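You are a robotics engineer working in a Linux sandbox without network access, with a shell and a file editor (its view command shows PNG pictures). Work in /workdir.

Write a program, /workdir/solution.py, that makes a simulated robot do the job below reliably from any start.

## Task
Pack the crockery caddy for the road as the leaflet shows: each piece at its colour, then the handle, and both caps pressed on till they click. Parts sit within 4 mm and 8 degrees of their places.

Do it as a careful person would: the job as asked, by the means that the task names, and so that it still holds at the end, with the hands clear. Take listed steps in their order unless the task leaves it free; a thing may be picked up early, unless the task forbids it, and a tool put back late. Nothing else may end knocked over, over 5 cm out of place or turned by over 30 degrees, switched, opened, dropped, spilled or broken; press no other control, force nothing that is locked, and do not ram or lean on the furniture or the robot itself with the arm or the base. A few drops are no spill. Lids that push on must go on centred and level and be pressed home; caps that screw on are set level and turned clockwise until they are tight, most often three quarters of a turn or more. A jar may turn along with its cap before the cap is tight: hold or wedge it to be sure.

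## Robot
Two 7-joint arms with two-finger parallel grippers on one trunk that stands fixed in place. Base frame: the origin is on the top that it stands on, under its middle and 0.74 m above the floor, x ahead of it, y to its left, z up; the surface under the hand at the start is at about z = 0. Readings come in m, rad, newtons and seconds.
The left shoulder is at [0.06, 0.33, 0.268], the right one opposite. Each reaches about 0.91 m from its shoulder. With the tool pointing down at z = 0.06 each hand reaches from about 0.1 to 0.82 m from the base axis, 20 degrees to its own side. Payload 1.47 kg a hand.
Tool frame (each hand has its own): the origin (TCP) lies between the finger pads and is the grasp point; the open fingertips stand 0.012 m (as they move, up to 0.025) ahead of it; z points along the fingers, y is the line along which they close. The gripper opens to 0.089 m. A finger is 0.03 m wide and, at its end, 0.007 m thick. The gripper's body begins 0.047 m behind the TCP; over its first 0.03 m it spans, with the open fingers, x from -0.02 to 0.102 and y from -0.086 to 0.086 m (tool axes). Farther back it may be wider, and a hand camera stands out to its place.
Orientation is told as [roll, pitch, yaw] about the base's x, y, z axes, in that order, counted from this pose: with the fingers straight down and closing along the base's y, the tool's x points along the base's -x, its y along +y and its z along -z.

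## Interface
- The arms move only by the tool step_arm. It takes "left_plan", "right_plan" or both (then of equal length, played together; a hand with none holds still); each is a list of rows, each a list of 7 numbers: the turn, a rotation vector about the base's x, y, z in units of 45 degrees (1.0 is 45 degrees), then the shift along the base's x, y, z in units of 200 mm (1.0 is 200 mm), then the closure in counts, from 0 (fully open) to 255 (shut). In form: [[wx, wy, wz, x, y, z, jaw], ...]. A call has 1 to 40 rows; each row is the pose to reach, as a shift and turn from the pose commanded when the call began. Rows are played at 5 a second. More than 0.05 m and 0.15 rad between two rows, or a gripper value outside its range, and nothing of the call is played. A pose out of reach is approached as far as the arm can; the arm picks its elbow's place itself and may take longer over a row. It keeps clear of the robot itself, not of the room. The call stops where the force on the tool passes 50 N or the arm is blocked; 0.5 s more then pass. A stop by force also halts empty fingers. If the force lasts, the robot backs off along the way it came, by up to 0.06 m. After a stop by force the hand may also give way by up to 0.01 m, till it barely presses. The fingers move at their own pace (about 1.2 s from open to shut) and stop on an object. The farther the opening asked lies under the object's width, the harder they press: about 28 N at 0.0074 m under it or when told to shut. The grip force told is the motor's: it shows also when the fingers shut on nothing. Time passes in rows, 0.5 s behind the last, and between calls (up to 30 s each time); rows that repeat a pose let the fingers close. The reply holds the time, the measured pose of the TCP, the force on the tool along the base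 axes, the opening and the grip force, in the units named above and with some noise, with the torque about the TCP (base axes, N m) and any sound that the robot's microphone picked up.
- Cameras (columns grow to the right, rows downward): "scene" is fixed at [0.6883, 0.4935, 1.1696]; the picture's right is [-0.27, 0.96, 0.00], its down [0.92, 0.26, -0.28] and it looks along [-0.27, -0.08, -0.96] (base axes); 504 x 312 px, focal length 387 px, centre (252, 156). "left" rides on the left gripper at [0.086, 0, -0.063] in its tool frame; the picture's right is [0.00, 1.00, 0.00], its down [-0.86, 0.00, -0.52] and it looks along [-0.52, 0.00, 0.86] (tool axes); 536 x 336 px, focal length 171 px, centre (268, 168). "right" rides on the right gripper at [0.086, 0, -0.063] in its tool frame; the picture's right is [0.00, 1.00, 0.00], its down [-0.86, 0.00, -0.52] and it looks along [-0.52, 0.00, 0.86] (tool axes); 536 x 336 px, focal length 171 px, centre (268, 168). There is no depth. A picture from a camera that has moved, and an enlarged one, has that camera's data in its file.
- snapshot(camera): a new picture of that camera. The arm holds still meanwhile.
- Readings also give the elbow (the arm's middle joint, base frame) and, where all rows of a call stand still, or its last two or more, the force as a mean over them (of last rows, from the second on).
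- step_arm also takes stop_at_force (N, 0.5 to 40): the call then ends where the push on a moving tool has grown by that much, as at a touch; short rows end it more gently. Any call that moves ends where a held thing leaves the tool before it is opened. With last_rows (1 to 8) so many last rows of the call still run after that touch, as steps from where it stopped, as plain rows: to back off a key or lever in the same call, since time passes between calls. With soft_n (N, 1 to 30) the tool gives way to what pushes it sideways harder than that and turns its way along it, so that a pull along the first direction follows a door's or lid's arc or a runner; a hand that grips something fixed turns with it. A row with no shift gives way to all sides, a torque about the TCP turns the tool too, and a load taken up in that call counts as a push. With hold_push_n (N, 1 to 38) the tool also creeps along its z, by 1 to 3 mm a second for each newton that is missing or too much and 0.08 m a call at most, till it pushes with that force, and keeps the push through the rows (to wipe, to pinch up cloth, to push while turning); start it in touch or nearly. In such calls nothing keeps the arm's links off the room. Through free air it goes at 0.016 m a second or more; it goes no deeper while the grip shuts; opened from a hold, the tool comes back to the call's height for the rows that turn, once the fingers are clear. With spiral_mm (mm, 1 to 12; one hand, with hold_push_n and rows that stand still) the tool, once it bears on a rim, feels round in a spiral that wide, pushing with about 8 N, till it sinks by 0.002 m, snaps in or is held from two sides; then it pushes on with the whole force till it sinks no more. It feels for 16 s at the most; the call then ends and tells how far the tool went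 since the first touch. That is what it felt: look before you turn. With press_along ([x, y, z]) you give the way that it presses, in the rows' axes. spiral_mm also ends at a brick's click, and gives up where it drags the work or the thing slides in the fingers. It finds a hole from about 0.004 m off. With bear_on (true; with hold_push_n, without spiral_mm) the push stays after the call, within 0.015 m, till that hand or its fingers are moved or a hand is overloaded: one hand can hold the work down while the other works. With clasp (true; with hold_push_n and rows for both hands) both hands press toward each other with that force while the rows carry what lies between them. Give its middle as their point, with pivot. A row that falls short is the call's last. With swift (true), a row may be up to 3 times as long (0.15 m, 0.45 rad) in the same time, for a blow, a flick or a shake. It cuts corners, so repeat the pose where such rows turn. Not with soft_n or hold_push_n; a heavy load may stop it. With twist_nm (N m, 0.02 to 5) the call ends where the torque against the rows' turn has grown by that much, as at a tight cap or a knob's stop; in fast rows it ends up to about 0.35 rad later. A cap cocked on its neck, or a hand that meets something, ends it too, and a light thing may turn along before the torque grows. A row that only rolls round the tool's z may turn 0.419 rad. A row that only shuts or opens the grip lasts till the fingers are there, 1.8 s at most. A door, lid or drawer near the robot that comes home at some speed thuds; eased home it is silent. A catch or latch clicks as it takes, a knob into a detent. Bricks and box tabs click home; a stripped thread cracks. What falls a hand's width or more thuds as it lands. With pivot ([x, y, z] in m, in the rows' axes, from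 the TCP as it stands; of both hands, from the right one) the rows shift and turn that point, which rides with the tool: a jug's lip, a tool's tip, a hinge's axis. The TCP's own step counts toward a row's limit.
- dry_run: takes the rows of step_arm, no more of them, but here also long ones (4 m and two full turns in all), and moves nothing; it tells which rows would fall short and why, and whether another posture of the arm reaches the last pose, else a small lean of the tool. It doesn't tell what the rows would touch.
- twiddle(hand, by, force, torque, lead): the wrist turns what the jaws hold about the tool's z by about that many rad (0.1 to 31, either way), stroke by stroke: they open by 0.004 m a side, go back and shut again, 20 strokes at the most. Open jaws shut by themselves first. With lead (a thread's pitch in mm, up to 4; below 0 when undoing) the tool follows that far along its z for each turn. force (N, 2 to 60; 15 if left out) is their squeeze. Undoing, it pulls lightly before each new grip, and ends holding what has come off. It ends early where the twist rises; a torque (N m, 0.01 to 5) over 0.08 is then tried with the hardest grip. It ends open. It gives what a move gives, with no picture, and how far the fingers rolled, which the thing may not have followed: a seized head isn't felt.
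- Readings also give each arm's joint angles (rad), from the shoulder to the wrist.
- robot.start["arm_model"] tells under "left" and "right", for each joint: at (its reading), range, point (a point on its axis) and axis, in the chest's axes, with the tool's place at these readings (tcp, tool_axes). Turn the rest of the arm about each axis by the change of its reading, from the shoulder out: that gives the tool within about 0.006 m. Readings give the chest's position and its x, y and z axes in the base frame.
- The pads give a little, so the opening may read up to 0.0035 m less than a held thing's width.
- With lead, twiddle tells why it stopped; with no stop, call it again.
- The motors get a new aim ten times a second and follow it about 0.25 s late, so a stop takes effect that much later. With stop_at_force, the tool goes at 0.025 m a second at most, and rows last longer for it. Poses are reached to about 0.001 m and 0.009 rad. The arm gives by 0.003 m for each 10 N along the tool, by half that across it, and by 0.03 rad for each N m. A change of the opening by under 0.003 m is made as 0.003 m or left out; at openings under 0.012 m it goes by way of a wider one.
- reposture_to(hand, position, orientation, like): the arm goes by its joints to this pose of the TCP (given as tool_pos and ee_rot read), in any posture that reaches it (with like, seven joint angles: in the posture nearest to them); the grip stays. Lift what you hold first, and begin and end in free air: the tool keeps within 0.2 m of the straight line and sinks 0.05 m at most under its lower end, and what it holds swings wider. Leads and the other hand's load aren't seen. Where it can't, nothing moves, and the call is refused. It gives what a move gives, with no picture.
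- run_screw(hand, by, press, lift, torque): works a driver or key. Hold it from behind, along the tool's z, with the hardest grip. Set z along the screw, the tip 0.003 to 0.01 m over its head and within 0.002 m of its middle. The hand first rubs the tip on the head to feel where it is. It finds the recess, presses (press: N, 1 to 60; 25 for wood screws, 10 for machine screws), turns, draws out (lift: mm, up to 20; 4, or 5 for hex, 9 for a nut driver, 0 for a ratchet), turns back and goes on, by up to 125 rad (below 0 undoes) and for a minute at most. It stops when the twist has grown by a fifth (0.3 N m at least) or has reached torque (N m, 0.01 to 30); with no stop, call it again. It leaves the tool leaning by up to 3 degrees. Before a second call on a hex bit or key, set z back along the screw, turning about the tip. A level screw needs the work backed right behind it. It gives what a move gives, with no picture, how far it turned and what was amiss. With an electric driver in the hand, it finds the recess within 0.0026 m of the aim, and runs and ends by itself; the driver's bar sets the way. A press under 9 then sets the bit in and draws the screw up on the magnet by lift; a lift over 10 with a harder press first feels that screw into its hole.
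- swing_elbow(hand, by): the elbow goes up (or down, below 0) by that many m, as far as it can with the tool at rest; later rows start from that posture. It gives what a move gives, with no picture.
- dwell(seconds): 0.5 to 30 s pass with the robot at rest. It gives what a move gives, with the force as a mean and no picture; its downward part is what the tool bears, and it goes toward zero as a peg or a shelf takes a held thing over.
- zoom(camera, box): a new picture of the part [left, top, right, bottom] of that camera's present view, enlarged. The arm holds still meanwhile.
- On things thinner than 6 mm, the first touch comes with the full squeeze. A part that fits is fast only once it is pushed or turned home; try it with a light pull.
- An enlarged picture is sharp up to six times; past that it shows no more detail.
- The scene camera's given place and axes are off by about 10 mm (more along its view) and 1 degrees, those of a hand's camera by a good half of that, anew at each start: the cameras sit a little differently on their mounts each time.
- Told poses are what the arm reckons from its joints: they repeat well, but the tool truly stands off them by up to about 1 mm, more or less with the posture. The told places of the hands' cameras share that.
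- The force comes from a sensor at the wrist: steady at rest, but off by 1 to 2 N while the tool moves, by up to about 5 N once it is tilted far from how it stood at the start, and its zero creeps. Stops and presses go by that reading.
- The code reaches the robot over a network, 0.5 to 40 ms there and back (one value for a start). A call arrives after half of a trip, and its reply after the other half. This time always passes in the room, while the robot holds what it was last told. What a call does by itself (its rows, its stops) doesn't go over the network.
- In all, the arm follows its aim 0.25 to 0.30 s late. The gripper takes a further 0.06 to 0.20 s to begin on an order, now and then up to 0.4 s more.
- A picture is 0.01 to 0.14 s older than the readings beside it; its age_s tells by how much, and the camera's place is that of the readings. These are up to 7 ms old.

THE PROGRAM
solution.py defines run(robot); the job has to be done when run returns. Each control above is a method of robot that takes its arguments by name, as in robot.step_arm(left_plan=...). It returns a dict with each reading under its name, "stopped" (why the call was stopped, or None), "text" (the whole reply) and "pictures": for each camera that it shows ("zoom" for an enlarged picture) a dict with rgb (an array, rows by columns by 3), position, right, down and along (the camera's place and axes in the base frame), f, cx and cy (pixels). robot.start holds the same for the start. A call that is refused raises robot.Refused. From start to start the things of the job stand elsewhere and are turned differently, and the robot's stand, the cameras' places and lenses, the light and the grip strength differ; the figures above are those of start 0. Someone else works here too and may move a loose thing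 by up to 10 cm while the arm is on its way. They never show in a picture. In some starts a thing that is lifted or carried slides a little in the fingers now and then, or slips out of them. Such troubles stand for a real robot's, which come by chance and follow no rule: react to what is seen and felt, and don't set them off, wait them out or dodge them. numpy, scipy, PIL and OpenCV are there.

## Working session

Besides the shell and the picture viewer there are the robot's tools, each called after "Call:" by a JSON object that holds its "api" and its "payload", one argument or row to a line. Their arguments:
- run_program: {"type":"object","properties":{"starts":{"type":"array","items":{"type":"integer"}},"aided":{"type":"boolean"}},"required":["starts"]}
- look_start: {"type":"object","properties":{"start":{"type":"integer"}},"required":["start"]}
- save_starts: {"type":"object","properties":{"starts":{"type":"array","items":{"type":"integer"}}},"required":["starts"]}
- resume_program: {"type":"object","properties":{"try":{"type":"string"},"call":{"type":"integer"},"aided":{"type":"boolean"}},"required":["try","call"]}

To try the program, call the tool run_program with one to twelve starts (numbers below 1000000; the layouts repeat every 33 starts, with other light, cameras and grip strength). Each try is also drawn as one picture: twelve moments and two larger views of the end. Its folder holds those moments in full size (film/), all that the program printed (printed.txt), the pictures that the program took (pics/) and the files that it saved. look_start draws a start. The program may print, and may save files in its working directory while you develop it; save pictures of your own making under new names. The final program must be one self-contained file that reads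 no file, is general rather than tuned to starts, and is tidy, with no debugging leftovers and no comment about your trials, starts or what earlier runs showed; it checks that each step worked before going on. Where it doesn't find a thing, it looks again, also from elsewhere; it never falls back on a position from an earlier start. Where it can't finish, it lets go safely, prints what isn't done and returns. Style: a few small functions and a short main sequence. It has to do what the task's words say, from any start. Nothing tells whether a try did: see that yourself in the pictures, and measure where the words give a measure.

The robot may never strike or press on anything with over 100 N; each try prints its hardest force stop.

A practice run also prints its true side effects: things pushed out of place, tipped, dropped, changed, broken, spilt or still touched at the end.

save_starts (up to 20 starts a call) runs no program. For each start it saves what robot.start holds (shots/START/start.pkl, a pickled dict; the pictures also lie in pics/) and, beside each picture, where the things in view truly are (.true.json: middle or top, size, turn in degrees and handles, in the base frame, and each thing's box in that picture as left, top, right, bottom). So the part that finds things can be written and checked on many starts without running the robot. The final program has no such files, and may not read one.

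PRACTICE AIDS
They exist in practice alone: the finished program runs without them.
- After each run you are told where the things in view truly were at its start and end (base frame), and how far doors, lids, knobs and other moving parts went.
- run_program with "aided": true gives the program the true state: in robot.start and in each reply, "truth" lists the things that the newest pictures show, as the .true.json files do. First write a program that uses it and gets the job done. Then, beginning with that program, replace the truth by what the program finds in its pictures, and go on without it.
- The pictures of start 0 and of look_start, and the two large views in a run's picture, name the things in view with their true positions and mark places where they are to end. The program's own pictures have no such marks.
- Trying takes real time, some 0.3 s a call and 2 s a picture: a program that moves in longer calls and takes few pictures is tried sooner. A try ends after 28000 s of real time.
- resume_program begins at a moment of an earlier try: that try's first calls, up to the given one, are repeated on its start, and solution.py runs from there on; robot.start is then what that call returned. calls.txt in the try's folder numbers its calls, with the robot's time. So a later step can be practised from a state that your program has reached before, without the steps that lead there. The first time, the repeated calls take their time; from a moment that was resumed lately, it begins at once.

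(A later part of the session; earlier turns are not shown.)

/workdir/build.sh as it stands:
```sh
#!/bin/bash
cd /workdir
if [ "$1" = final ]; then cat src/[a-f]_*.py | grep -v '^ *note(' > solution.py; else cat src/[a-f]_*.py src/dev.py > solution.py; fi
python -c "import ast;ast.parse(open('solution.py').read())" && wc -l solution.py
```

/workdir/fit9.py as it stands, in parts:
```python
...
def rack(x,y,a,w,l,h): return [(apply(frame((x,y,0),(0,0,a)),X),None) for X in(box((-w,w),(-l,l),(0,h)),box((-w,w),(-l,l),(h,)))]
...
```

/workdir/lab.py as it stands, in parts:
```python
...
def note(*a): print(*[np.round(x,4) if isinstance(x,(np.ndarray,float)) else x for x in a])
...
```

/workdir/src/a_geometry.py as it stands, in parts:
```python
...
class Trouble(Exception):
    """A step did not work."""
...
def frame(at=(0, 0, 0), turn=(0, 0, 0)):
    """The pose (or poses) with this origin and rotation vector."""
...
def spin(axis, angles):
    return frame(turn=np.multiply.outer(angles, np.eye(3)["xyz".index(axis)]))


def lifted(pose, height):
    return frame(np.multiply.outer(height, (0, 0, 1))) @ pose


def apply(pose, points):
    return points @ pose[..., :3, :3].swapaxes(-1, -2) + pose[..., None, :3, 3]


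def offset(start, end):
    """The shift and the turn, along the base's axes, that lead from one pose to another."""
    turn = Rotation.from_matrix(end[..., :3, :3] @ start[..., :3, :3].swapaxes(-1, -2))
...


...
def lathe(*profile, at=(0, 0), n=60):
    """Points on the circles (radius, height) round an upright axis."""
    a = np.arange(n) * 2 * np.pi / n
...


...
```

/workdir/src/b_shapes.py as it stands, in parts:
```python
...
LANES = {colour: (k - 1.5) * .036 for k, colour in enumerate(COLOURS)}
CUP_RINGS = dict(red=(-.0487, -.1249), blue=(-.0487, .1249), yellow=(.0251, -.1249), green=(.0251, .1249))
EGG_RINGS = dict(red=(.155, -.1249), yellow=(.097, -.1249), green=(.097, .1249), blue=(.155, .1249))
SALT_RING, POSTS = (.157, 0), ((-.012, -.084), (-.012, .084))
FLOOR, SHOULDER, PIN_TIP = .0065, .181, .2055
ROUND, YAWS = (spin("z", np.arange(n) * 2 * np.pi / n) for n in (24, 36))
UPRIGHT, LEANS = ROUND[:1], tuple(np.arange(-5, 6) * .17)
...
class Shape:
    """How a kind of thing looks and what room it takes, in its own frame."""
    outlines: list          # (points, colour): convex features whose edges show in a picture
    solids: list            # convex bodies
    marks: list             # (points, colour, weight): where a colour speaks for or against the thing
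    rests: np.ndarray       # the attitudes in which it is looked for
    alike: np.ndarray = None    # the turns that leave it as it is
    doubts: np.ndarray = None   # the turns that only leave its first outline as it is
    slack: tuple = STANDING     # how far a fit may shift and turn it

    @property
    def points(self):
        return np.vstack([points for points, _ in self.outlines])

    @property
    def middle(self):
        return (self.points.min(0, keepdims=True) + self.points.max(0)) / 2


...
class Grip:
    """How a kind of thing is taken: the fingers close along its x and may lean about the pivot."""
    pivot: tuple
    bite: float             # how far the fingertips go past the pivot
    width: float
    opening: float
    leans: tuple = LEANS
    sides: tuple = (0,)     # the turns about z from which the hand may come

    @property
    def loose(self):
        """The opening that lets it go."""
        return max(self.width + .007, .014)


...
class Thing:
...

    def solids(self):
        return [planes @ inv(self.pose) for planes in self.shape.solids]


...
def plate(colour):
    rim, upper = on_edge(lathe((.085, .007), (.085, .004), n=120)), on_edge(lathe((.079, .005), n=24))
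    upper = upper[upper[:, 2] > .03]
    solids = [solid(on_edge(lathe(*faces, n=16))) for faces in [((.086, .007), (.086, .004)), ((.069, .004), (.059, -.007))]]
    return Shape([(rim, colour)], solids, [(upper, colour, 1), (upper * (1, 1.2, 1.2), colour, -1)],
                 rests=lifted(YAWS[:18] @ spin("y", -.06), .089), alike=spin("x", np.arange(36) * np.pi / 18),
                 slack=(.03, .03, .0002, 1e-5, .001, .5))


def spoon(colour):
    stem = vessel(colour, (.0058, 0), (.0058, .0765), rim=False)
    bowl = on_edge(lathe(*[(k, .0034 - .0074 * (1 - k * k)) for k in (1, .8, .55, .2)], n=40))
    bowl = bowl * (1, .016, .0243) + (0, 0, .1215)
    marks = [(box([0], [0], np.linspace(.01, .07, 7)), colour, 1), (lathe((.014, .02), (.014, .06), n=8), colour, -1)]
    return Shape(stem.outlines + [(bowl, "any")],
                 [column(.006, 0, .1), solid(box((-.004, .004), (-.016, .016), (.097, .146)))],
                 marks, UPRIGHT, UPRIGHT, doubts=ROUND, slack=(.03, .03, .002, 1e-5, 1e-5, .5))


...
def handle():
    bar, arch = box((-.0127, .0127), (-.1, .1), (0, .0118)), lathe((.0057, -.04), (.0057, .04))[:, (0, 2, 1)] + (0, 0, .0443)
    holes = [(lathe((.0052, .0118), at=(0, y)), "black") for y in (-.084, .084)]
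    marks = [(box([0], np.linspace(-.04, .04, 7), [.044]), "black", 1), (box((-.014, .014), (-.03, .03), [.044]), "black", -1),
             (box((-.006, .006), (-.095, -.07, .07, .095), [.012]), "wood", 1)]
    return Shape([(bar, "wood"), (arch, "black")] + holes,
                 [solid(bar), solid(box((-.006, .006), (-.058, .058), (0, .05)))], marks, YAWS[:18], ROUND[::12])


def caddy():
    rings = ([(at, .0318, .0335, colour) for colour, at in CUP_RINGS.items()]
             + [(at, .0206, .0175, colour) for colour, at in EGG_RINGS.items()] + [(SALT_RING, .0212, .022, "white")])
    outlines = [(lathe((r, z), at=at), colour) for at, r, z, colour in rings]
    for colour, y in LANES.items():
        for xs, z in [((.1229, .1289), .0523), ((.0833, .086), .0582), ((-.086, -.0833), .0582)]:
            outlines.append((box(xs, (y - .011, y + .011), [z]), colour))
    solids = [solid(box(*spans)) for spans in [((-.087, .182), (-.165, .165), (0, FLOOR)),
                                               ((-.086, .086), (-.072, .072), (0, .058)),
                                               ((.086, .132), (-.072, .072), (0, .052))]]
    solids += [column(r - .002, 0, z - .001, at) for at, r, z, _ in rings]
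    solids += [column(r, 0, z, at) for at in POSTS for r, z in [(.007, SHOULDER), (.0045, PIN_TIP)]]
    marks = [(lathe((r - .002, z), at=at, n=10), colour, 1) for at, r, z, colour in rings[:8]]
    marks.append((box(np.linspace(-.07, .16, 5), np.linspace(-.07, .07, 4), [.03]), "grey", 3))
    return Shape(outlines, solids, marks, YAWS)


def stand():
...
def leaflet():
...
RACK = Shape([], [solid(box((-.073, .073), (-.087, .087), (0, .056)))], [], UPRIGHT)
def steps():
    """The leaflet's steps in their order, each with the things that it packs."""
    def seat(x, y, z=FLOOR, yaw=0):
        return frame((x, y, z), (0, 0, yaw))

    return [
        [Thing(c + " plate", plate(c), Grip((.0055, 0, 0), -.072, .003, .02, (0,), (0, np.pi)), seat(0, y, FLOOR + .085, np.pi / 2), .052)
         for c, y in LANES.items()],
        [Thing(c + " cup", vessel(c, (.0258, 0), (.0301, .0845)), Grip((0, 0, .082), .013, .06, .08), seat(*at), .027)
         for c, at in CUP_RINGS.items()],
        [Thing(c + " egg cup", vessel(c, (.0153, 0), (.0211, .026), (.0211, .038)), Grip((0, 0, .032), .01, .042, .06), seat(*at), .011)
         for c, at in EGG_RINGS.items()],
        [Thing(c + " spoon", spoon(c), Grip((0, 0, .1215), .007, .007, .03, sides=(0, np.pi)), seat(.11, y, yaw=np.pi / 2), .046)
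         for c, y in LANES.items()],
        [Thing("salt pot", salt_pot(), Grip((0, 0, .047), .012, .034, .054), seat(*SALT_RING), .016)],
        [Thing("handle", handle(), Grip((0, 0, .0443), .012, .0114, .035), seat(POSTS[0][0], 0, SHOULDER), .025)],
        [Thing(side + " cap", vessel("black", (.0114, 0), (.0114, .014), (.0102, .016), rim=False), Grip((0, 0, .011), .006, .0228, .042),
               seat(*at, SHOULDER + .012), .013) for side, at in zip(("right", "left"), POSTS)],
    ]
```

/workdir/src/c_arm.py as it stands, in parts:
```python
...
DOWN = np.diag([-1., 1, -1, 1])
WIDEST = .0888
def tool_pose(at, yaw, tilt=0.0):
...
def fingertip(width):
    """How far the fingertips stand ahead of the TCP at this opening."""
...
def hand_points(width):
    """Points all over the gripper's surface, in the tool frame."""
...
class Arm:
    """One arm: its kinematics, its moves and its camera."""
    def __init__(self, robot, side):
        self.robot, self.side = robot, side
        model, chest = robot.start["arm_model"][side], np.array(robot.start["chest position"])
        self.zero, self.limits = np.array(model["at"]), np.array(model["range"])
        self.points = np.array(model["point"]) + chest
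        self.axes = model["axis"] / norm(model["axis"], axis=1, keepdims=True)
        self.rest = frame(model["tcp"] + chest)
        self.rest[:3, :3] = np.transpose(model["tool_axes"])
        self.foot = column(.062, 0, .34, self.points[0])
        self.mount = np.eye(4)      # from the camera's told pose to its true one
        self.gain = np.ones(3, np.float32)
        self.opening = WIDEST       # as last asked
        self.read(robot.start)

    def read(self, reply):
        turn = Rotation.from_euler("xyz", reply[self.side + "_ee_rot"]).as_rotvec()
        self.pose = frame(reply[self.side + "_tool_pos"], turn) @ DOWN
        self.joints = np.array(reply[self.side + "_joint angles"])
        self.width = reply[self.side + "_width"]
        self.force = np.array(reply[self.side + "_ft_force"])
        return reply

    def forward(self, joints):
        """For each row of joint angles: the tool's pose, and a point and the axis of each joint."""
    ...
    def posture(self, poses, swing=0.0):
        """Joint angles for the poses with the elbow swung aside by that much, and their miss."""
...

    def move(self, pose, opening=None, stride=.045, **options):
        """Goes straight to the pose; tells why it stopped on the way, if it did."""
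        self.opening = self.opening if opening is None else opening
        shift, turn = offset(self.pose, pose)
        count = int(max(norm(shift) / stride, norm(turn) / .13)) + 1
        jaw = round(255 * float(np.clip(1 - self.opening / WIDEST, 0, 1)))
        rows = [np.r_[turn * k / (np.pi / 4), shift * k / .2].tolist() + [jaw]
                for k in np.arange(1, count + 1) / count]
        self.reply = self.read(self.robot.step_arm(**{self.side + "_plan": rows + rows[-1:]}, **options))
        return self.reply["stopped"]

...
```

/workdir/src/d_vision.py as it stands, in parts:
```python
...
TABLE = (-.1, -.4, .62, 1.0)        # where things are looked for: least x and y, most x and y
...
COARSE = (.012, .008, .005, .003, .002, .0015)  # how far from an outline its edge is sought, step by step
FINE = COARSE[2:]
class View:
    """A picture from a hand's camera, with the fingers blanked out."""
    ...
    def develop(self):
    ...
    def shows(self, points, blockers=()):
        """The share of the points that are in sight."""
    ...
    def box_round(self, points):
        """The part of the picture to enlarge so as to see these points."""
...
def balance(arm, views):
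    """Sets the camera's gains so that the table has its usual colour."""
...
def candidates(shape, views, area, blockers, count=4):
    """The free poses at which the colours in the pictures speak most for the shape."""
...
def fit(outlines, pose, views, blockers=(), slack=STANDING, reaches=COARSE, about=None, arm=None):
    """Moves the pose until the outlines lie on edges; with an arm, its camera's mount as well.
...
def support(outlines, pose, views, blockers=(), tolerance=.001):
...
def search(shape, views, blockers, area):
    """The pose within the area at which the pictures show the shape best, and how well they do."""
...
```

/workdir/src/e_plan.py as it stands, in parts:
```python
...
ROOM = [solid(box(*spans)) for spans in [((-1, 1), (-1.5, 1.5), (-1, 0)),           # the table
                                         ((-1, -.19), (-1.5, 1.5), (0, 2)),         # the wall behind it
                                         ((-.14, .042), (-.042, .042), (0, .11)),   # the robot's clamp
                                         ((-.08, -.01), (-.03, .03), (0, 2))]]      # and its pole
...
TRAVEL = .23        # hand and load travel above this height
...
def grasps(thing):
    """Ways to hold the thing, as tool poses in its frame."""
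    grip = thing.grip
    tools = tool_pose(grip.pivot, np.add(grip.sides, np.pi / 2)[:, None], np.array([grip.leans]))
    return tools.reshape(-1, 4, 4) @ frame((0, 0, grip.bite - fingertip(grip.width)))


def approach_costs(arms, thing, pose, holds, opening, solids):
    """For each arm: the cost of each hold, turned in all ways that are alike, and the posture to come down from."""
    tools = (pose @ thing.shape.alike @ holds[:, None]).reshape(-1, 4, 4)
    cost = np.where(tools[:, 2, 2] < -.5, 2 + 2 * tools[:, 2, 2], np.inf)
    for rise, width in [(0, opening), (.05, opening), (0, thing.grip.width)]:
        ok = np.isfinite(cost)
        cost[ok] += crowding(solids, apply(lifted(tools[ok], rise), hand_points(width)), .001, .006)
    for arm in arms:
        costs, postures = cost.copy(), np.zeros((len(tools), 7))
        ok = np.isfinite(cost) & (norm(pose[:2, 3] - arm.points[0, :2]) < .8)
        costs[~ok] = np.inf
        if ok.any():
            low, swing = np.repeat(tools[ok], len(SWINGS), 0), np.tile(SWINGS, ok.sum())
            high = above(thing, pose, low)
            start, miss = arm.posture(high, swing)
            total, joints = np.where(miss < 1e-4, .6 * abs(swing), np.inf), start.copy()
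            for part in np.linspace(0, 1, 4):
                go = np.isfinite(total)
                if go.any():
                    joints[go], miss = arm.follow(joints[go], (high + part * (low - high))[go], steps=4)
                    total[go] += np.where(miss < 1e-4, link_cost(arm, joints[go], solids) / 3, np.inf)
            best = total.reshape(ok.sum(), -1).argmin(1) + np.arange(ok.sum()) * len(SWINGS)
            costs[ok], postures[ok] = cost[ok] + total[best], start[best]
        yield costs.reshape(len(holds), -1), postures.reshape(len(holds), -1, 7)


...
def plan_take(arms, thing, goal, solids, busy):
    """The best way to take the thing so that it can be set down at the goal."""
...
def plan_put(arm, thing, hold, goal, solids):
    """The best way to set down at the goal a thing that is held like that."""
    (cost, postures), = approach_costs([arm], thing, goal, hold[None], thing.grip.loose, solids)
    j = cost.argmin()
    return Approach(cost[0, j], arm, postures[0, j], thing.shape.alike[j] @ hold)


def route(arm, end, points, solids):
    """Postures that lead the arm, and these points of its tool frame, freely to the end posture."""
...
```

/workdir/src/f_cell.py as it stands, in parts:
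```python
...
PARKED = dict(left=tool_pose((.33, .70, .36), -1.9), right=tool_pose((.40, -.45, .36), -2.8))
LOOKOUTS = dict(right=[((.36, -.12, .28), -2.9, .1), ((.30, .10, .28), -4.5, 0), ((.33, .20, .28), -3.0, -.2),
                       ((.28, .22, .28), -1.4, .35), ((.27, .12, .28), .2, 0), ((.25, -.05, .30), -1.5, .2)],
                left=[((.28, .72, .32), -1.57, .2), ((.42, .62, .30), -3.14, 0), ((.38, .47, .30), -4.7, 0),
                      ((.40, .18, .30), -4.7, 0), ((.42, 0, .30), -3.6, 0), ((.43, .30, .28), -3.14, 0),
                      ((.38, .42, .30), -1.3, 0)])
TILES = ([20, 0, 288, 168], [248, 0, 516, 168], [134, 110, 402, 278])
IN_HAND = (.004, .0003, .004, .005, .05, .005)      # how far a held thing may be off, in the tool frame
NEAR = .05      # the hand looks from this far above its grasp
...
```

View /workdir/v/a.png

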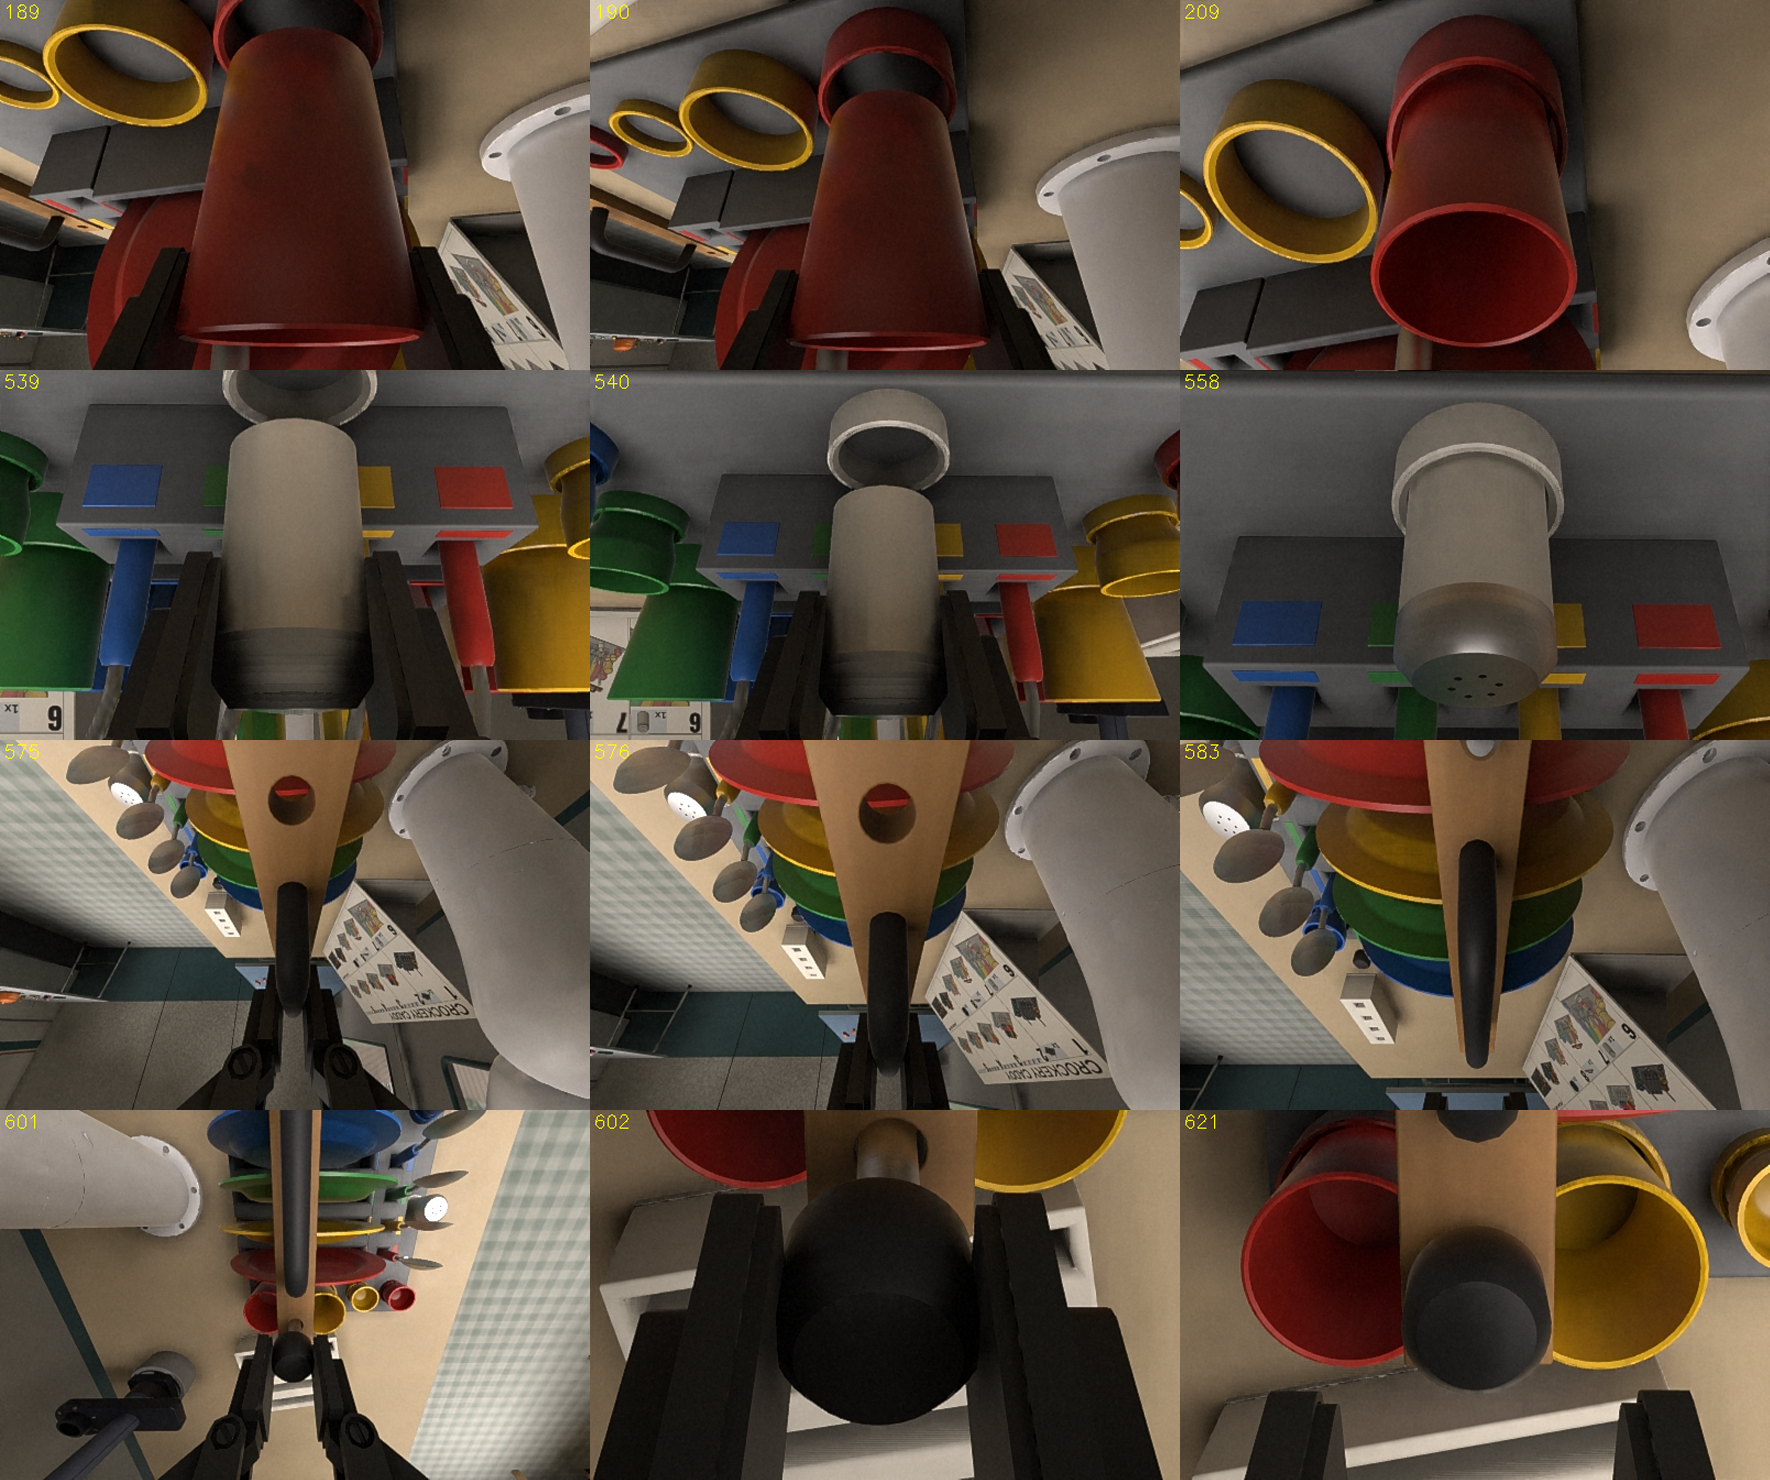

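```bash
cd /workdir && python - <<'E'
p='/workdir/src/b_shapes.py'; s=open(p).read()
s=s.replace("FLOOR, SHOULDER, PIN_TIP = .0065, .181, .2055","FLOOR, SHOULDER, PIN_TIP = .008, .182, .206")
s=s.replace('''    sides: tuple = (0,)     # the turns about z from which the hand may come
''','''    sides: tuple = (0,)     # the turns about z from which the hand may come
    slope: float = 0        # of the faces that the fingers close on
''')
s=s.replace('Grip((.0055, 0, 0), -.072, .003, .02, (0,), (0, np.pi))','Grip((.0052, 0, .0815), .005, .003, .02, LEANS[1:-1], (0, np.pi), .05)')
s=s.replace('alike=spin("x", np.arange(36) * np.pi / 18),','alike=UPRIGHT,')
s=s.replace("(.0258, 0), (.0301, .0845)","(.0257, 0), (.0301, .085)").replace("(.0153, 0), (.0211, .026), (.0211, .038)","(.0158, 0), (.0211, .031), (.0211, .038)")
s=s.replace("(.0114, 0), (.0114, .014), (.0102, .016)","(.0114, 0), (.0114, .015), (.0095, .0173)").replace("(.0058, 0), (.0058, .0765)","(.0057, 0), (.0057, .076)")
s=s.replace("(-.0127, .0127), (-.1, .1), (0, .0118)","(-.0129, .0129), (-.1, .1), (0, .012)").replace("(.0052, .0118)","(.0052, .012)").replace(".0443",".044").replace("lathe((.0057, -.04), (.0057, .04))","lathe((.0058, -.04), (.0058, .04))")
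s=s.replace(".1249",".125").replace("(-.0487,","(-.049,").replace("(.0251,",".025,".join(["(",""]))
s=s.replace("(.1229, .1289)","(.1228, .1288)")
open(p,'w').write(s)

p='/workdir/src/e_plan.py'; s=open(p).read()
s=s.replace('''    tools = tool_pose(grip.pivot, np.add(grip.sides, np.pi / 2)[:, None], np.array([grip.leans]))
    return tools.reshape(-1, 4, 4) @ frame((0, 0, grip.bite - fingertip(grip.width)))
''','''    tools = tool_pose((0, 0, 0), np.add(grip.sides, np.pi / 2)[:, None], np.array([grip.leans])).reshape(-1, 4, 4)
    return frame(grip.pivot, (0, grip.slope, 0)) @ tools @ frame((0, 0, grip.bite - fingertip(grip.width)))
''')
s=s.replace("def approach_costs(arms, thing, pose, holds, opening, solids):","def approach_costs(arms, thing, pose, holds, opening, solids, least=.001):").replace("hand_points(width)), .001, .006)","hand_points(width)), least, .006)")
s=s.replace("hold[None], thing.grip.loose, solids)","hold[None], thing.grip.loose, solids, -.002)")
open(p,'w').write(s)

p='/workdir/src/c_arm.py'; s=open(p).read()
a=s.index("    def move(self"); 
s=s[:a]+'''    def play(self, shifts, turns, **options):
        """Plays these shifts and turns, one a row; tells why it stopped on the way, if it did."""
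        jaw = round(255 * float(np.clip(1 - self.opening / WIDEST, 0, 1)))
        rows = [np.r_[turn / (np.pi / 4), shift / .2].tolist() + [jaw] for shift, turn in zip(shifts, turns)]
        return self.read(self.robot.step_arm(**{self.side + "_plan": rows}, **options))

    def move(self, pose, stride=.045, **options):
        """Goes straight to the pose."""
        shift, turn = offset(self.pose, pose)
        count = min(int(max(norm(shift) / stride, norm(turn) / .13)) + 1, 39)
        parts = np.minimum(np.arange(1, count + 2) / count, 1)
        return self.play(np.outer(parts, shift), np.outer(parts, turn), **options)

    def stay(self, **options):
        return self.play(*np.zeros((2, 3, 3)), **options)

    def grip(self, opening):
        self.opening = opening
        self.stay()

    def swing(self, joints):
        """Goes by the joints to this posture."""
        pose = self.forward(joints[None])[0][0]
        turn = Rotation.from_matrix((pose @ DOWN)[:3, :3]).as_euler("xyz")
        return self.read(self.robot.reposture_to(hand=self.side, position=pose[:3, 3].tolist(),
                                                 orientation=turn.tolist(), like=joints.tolist()))
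'''
s=s.replace('''        self.force = np.array(reply[self.side + "_ft_force"])
        return reply
''','''        self.force = np.array(reply[self.side + "_ft_force"])
        self.clicked |= "click" in reply["text"]
        return reply["stopped"]
''').replace("        self.read(robot.start)\n","        self.clicked = False\n        self.read(robot.start)\n")
open(p,'w').write(s)

p='/workdir/src/f_cell.py'; s=open(p).read()
s=s[:s.index("IN_HAND =")]+'''IN_HAND = (.005, .001, .005, .01, .1, .01)      # how far a held thing may be off, in the tool frame
IN_SEAT = (.004, .004, .002, .07, .07, .1)      # and a packed thing, in its own
NEAR = .05      # the hand looks from this far above its grasp
FOUND = .3      # the least support for a thing that is there


class Cell:
    """The robot, and what it knows of the things on the table."""

    def __init__(self, robot):
        self.robot = robot
        self.arms = [Arm(robot, side) for side in LOOKOUTS]
        self.arm = self.arms[1]     # the one at work; the other is parked
        self.steps = steps()
        self.caddy, self.rack = Thing("caddy", caddy()), Thing("plate rack", RACK)
        self.parts = [thing for step in self.steps for thing in step]
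        self.sought = [Thing("leaflet", leaflet()), Thing("spoon stand", stand())] + self.parts
        self.held = self.hold = self.bias = None

    def blockers(self, *but):
        things = [thing for thing in [self.caddy, self.rack] + self.sought if thing.pose is not None and thing not in but]
        return [arm.foot for arm in self.arms] + [planes for thing in things for planes in thing.solids()]

    def goal(self, thing):
        return self.caddy.pose @ thing.seat

    # ------------------------------------------------------------ getting about

    def travel(self, posture):
        points = hand_points(self.arm.opening)
        if self.held:
            points = np.r_[points, apply(inv(self.hold), self.held.shape.points)]
        for stop in route(self.arm, posture, points, ROOM + self.blockers(self.held)):
            if self.arm.swing(stop):
                raise Trouble("the arm was stopped on its way")

    def go(self, pose):
        self.travel(self.arm.posture(pose[None])[0][0])

    def use(self, arm):
        if arm is not self.arm:
            self.go(PARKED[self.arm.side])
            self.arm = arm

    def rise(self):
        """Goes straight up to where the hand can travel."""
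        arm = self.arm
        points = hand_points(arm.opening) if not self.held else apply(inv(self.hold), self.held.shape.points)
        height = TRAVEL - apply(arm.pose, points)[:, 2].min()
        if arm.move(lifted(arm.pose, max(height, .01))):
            raise Trouble("the hand was stopped on its way up")

    # ------------------------------------------------------------ looking

    def look(self, *subjects, boxes=()):
        """A picture from the working hand, and enlargements of these sets of points."""
        arm = self.arm
        wide = View(self.robot.snapshot(camera=arm.side)["pictures"][arm.side], arm, True)
        boxes = list(boxes) + [wide.box_round(points) for points in subjects if wide.shows(points) > .1]
        return [wide] + [View(self.robot.zoom(camera=arm.side, box=b)["pictures"]["zoom"], arm, False) for b in boxes]

    def tour(self, arm, lookouts, *subjects, boxes=()):
        views = []
        self.use(arm)
        for lookout in lookouts:
            self.go(tool_pose(*lookout))
            views += self.look(*subjects, boxes=boxes)
        return views

    def calibrate(self, arm, views):
        """Sets the camera's colours by the table, and its place on the hand by the caddy."""
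        balance(arm, views)
        pose = candidates(self.caddy.shape, [view for view in views if view.wide], TABLE, [], 1)[0]
        self.caddy.pose = fit(self.caddy.shape.outlines, pose, views, reaches=(.02, .015) + COARSE, arm=arm)
        for view in views:
            view.develop()

    def is_there(self, thing, views, least=FOUND):
        """Whether the pictures show the thing near where it is known to be; if so, that is corrected."""
        if thing.pose is None:
            return False
        shape, blockers = thing.shape, self.blockers(thing)
        pose = fit(shape.outlines, thing.pose, views, blockers, np.minimum(shape.slack, IN_SEAT), COARSE[1:])
        score = support(shape.outlines, pose, views, blockers)
        note("  there", thing.name, (pose[:3, 3] - thing.pose[:3, 3]) * 1000, score)
        if score > least:
            thing.pose = pose
        return score > least

    def survey(self):
        """Finds all things from the lookouts of both hands."""
        views, first = [], self.caddy.pose is None
        for arm in self.arms:
            own = self.tour(arm, LOOKOUTS[arm.side], boxes=TILES)
            if first:
                self.calibrate(arm, own)
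            views += own
        loose = [thing for thing in [self.caddy] * (not first) + self.sought if not thing.packed]
        lost = [thing for thing in loose if not self.is_there(thing, views)]
        for thing in lost:
            thing.pose = None
        for thing in lost:
            pose, score = search(thing.shape, views, self.blockers(), TABLE)
            thing.pose = pose if score > FOUND else None
            if not first or score < .38: note("  search", thing.name, None if pose is None else pose[:3, 3], score)
        if first:
            plates = np.array([thing.pose for thing in self.steps[0] if thing.pose is not None])
            self.rack.pose = frame(plates[:, :3, 3].mean(0) * (1, 1, 0), (0, 0, np.arctan2(*plates[0, 1::-1, 0])))

    def notice_changes(self, views):
        """Finds anew the loose things near the hand that are no longer where they were; tells if there were any."""
        changed = False
        for thing in [self.caddy] + self.sought[1:]:
            if thing.pose is None or thing.packed or thing is self.held or norm((thing.pose - self.arm.pose)[:2, 3]) > .3:
                continue
            shape, blockers = thing.shape, self.blockers(thing)
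            before = support(shape.outlines, thing.pose, views, blockers, .002)
            if before < FOUND and views[0].shows(thing.points, blockers) > .2:
                pose, score = search(shape, views, blockers, np.tile(thing.pose[:2, 3], 2) + (-.13, -.13, .13, .13))
                note("  doubt", thing.name, before, score, None if pose is None else (pose - thing.pose)[:3, 3] * 1000)
                if score > max(FOUND, 2 * before):
                    thing.pose, changed = pose, True
        return changed

    def check_hold(self, *subjects):
        """Looks whether the thing is still in the fingers as it was, and corrects the hold if it has slid."""
        arm, thing = self.arm, self.held
        if arm.width < thing.grip.width / 2:
            raise Trouble("it slipped out of the fingers")
        expected = thing.pose = arm.pose @ self.bias @ inv(self.hold)
        views, blockers = self.look(thing.points, *subjects), self.blockers(thing)
        seen = fit(thing.shape.outlines, expected, views, blockers, IN_HAND, COARSE[1:], about=arm.pose)
        slid = norm(apply(seen - expected, thing.shape.points), axis=1).max()
        note("  hold", slid * 1000, (seen - expected)[:3, 3] * 1000, np.degrees(norm(offset(seen, expected)[1])), support(thing.shape.outlines, seen, views, blockers), arm.width * 1000)
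        if slid > .003:
            self.hold = inv(seen) @ arm.pose @ self.bias
        return views

    # ------------------------------------------------------------ packing

    def reach(self, thing):
        """Brings the open fingers just above the thing; gives the hold in which to take it."""
        for _ in range(3):
            way = plan_take(self.arms, thing, self.goal(thing), ROOM + self.blockers(thing), self.arm)
            note(thing.name, way.cost, way.arm.side, "tilt", np.degrees(np.arcsin((thing.pose @ way.hold)[2, 0])))
            if np.isinf(way.cost):
                raise Trouble("there is no room to take it")
            self.use(way.arm)
            self.travel(way.posture)
            if self.notice_changes(self.look(boxes=TILES)):
                continue
            self.arm.opening = thing.grip.opening
            if self.arm.move(lifted(thing.pose @ way.hold, NEAR), stop_at_force=8):
                raise Trouble("the hand met something")
            views = self.look(thing.points)
            if not self.notice_changes(views):
                if not self.is_there(thing, views):
                    raise Trouble("it is not where it was")
                return way.hold
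            self.rise()
        raise Trouble("things keep moving")

    def take(self, thing, hold):
        """Grips the thing and lifts it."""
        arm = self.arm
        arm.move(lifted(thing.pose @ hold, NEAR - .008))
        if arm.move(thing.pose @ hold, stop_at_force=6):
            raise Trouble("the fingers met something")
        arm.grip(0)
        note("  width", arm.width * 1000, thing.grip.width * 1000, arm.force)
        if not max(thing.grip.width - .004, .0015) < arm.width < thing.grip.width + .004:
            raise Trouble("the fingers did not close on it")
        seen = fit(thing.shape.outlines, thing.pose, self.look(thing.points), self.blockers(thing), IN_HAND, FINE, about=arm.pose)
        across = arm.pose[:3, 1] * (arm.pose[:3, 1] @ apply(seen - thing.pose, thing.shape.middle)[0])
        note("  bias", (seen - thing.pose)[:3, 3] * 1000, across * 1000)
        self.held, self.hold = thing, inv(frame(across) @ thing.pose) @ arm.pose
        self.bias = inv(arm.pose) @ seen @ self.hold
        if arm.move(lifted(arm.pose, .03), stride=.01):
            raise Trouble("it could not be lifted")
        self.rise()
        self.check_hold()

    def carry(self, thing):
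        """Brings the held thing just above its place."""
        for _ in range(3):
            way = plan_put(self.arm, thing, self.hold, self.goal(thing), ROOM + self.blockers(thing))
            if np.isinf(way.cost):
                raise Trouble("there is no room to set it down")
            self.travel(way.posture)
            self.hold = way.hold
            if not self.notice_changes(self.check_hold(apply(self.caddy.pose, self.caddy.shape.points))):
                break
        if self.arm.move(lifted(self.goal(thing) @ self.hold, thing.entry + .012), stop_at_force=8):
            raise Trouble("it met something on its way down")

    def insert(self, thing):
        """Lowers the held thing into its place."""
        arm, shape = self.arm, self.caddy.shape
        for _ in range(3):
            mouth = lifted(self.goal(thing), thing.entry)
            views = self.check_hold(np.r_[apply(mouth, thing.shape.points), apply(self.goal(thing), thing.shape.points)])
            seen = fit(shape.outlines, self.caddy.pose, views, self.blockers(), (.002, .002, .001, 1e-5, 1e-5, .005), FINE, about=mouth)
            shift = (seen @ thing.seat - self.goal(thing))[:3, 3]
            note("  caddy", shift * 1000, support(shape.outlines, seen, views, self.blockers()))
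            home = frame(shift * (1, 1, 0)) @ self.goal(thing) @ self.hold
            arm.move(lifted(home, thing.entry + .005), stride=.005)
            arm.move(lifted(home, -.002), stride=.002, stop_at_force=5)
            note("  down", (arm.pose - home)[:3, 3] * 1000, arm.force)
            if (arm.pose - home)[2, 3] > .0035:
                arm.stay(hold_push_n=10, spiral_mm=3, press_along=[0, 0, -1])
                note("  spiral", (arm.pose - home)[:3, 3] * 1000, arm.force, arm.width * 1000)
            if (arm.pose - home)[2, 3] < .0035:
                return
            arm.move(lifted(home, thing.entry + .012), stride=.01)
        raise Trouble("it does not go into its place")

    def press(self):
        """Presses the held cap down till it clicks."""
        arm = self.arm
        start = arm.pose
        for force in (15, 25, 35):
            if arm.clicked:
                return
            arm.move(lifted(arm.pose, -.015), stride=.001, stop_at_force=force)
            note("  press", force, (arm.pose - start)[:3, 3] * 1000, arm.force, arm.clicked)

    def release(self):
        arm, thing = self.arm, self.held
        self.held = None
        arm.grip(thing.grip.loose)
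        arm.move(lifted(arm.pose, .03), stride=.01)
        self.rise()

    def pack(self, thing):
        self.take(thing, self.reach(thing))
        self.carry(thing)
        self.arm.clicked = False
        self.insert(thing)
        if thing in self.steps[-1]:
            self.press()
        thing.pose, thing.packed = self.goal(thing), True
        self.release()

    def inspect(self, step):
        views = self.tour(self.arms[1], CHECKS, *[thing.points for thing in step if thing.packed])
        for thing in step:
            if thing.packed:
                blockers = self.blockers(thing)
                seen = fit(thing.shape.outlines, thing.pose, views, blockers, IN_SEAT, COARSE[1:])
                note("  seated", thing.name, apply(seen - thing.pose, thing.shape.middle)[0] * 1000, np.degrees(offset(thing.pose, seen)[1]), support(thing.shape.outlines, seen, views, blockers))

    def recover(self):
        arm = self.arm
        if self.held and arm.width > self.held.grip.width / 2:
            raise Trouble("still held")
        self.held = None
        arm.grip(min(arm.width + .01, WIDEST))
        self.rise()
        self.robot.snapshot(camera="scene")
        self.survey()


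def run(robot):
    cell = Cell(robot)
    for arm in cell.arms:
        arm.move(lifted(arm.pose, max(0, .37 - arm.pose[2, 3])))
    cell.survey()
    for step in cell.steps:
        for thing in step * 2:
            if not thing.packed and thing.pose is not None:
                try:
                    cell.pack(thing)
                except Trouble as trouble:
                    note("TROUBLE", thing.name, trouble)
                    if "no room to take" not in str(trouble): cell.recover()
        cell.inspect(step)
    print("not done:", [thing.name for thing in cell.parts if not thing.packed])
'''
s=s.replace("TILES = (","CHECKS = [LOOKOUTS[\"left\"][k] for k in (3, 5, 6)]\nTILES = (")
open(p,'w').write(s)
p='/workdir/src/b_shapes.py'; s=open(p).read()
s=s.replace('''    def solids(self):
''','''    @property
    def points(self):
        return apply(self.pose, self.shape.points)

    def solids(self):
''')
open(p,'w').write(s)
E
grep -n "RINGS =" src/b_shapes.py; ./build.sh; A=1 python t3.py 4 | head -6;  python t3.py 0 5 7 9 11 | grep -v cap; python - <<'E'
from lab import *
t=steps()[0][0]; h=grasps(t)[4]; P=lifted(spin('z',np.pi/2)@spin('y',-.06),.089); print(P@h)
E
```

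```text
6:CUP_RINGS = dict(red=(-.049, -.125), blue=(-.049, .125), yellow=(.025, -.125), green=(.025, .125))
7:EGG_RINGS = dict(red=(.155, -.125), yellow=(.097, -.125), green=(.097, .125), blue=(.155, .125))
1063 solution.py
start 4
  red plate      [ 0.25 -0.01] 2.8 left yaw,tilt (171, -10) (176, -10) j3 0.0 -0.4 [2, 1] 0.5s
  yellow plate   [ 0.24 -0.08] 1.7 left yaw,tilt (170, -8) (176, -10) j3 0.0 -0.4 [1, 2] 0.4s
  green plate    [0.26 0.02] 1.6 left yaw,tilt (171, -29) (176, -29) j3 0.0 -0.4 [1, 1] 0.4s
  blue plate     [ 0.25 -0.04] 4.2 left yaw,tilt (171, -42) (176, -39) j3 0.0 0.0 [1, 1] 0.4s
  red cup        [0.2  0.69] 1.5 left yaw,tilt (-49, -29) (71, -29) j3 0.0 0.0 [2, 4] 2.1s
start 0
  red spoon      [0.14 0.42] inf left yaw,tilt (142, -49) (-180, -49) j3 0.0 0.0 [] 0.2s
start 5
  green cup      [0.33 0.64] inf left yaw,tilt (90, -49) (-45, -49) j3 0.0 0.4 [] 1.5s
start 7
start 9
start 11
  green cup      [0.12 0.44] 6.4 left yaw,tilt (-112, -39) (-150, -39) j3 0.0 0.0 [2, 1] 1.2s
[[ 1.     -0.      0.      0.    ]
 [-0.     -1.      0.01    0.0001]
 [-0.     -0.01   -1.      0.1902]
 [ 0.      0.      0.      1.    ]]
```

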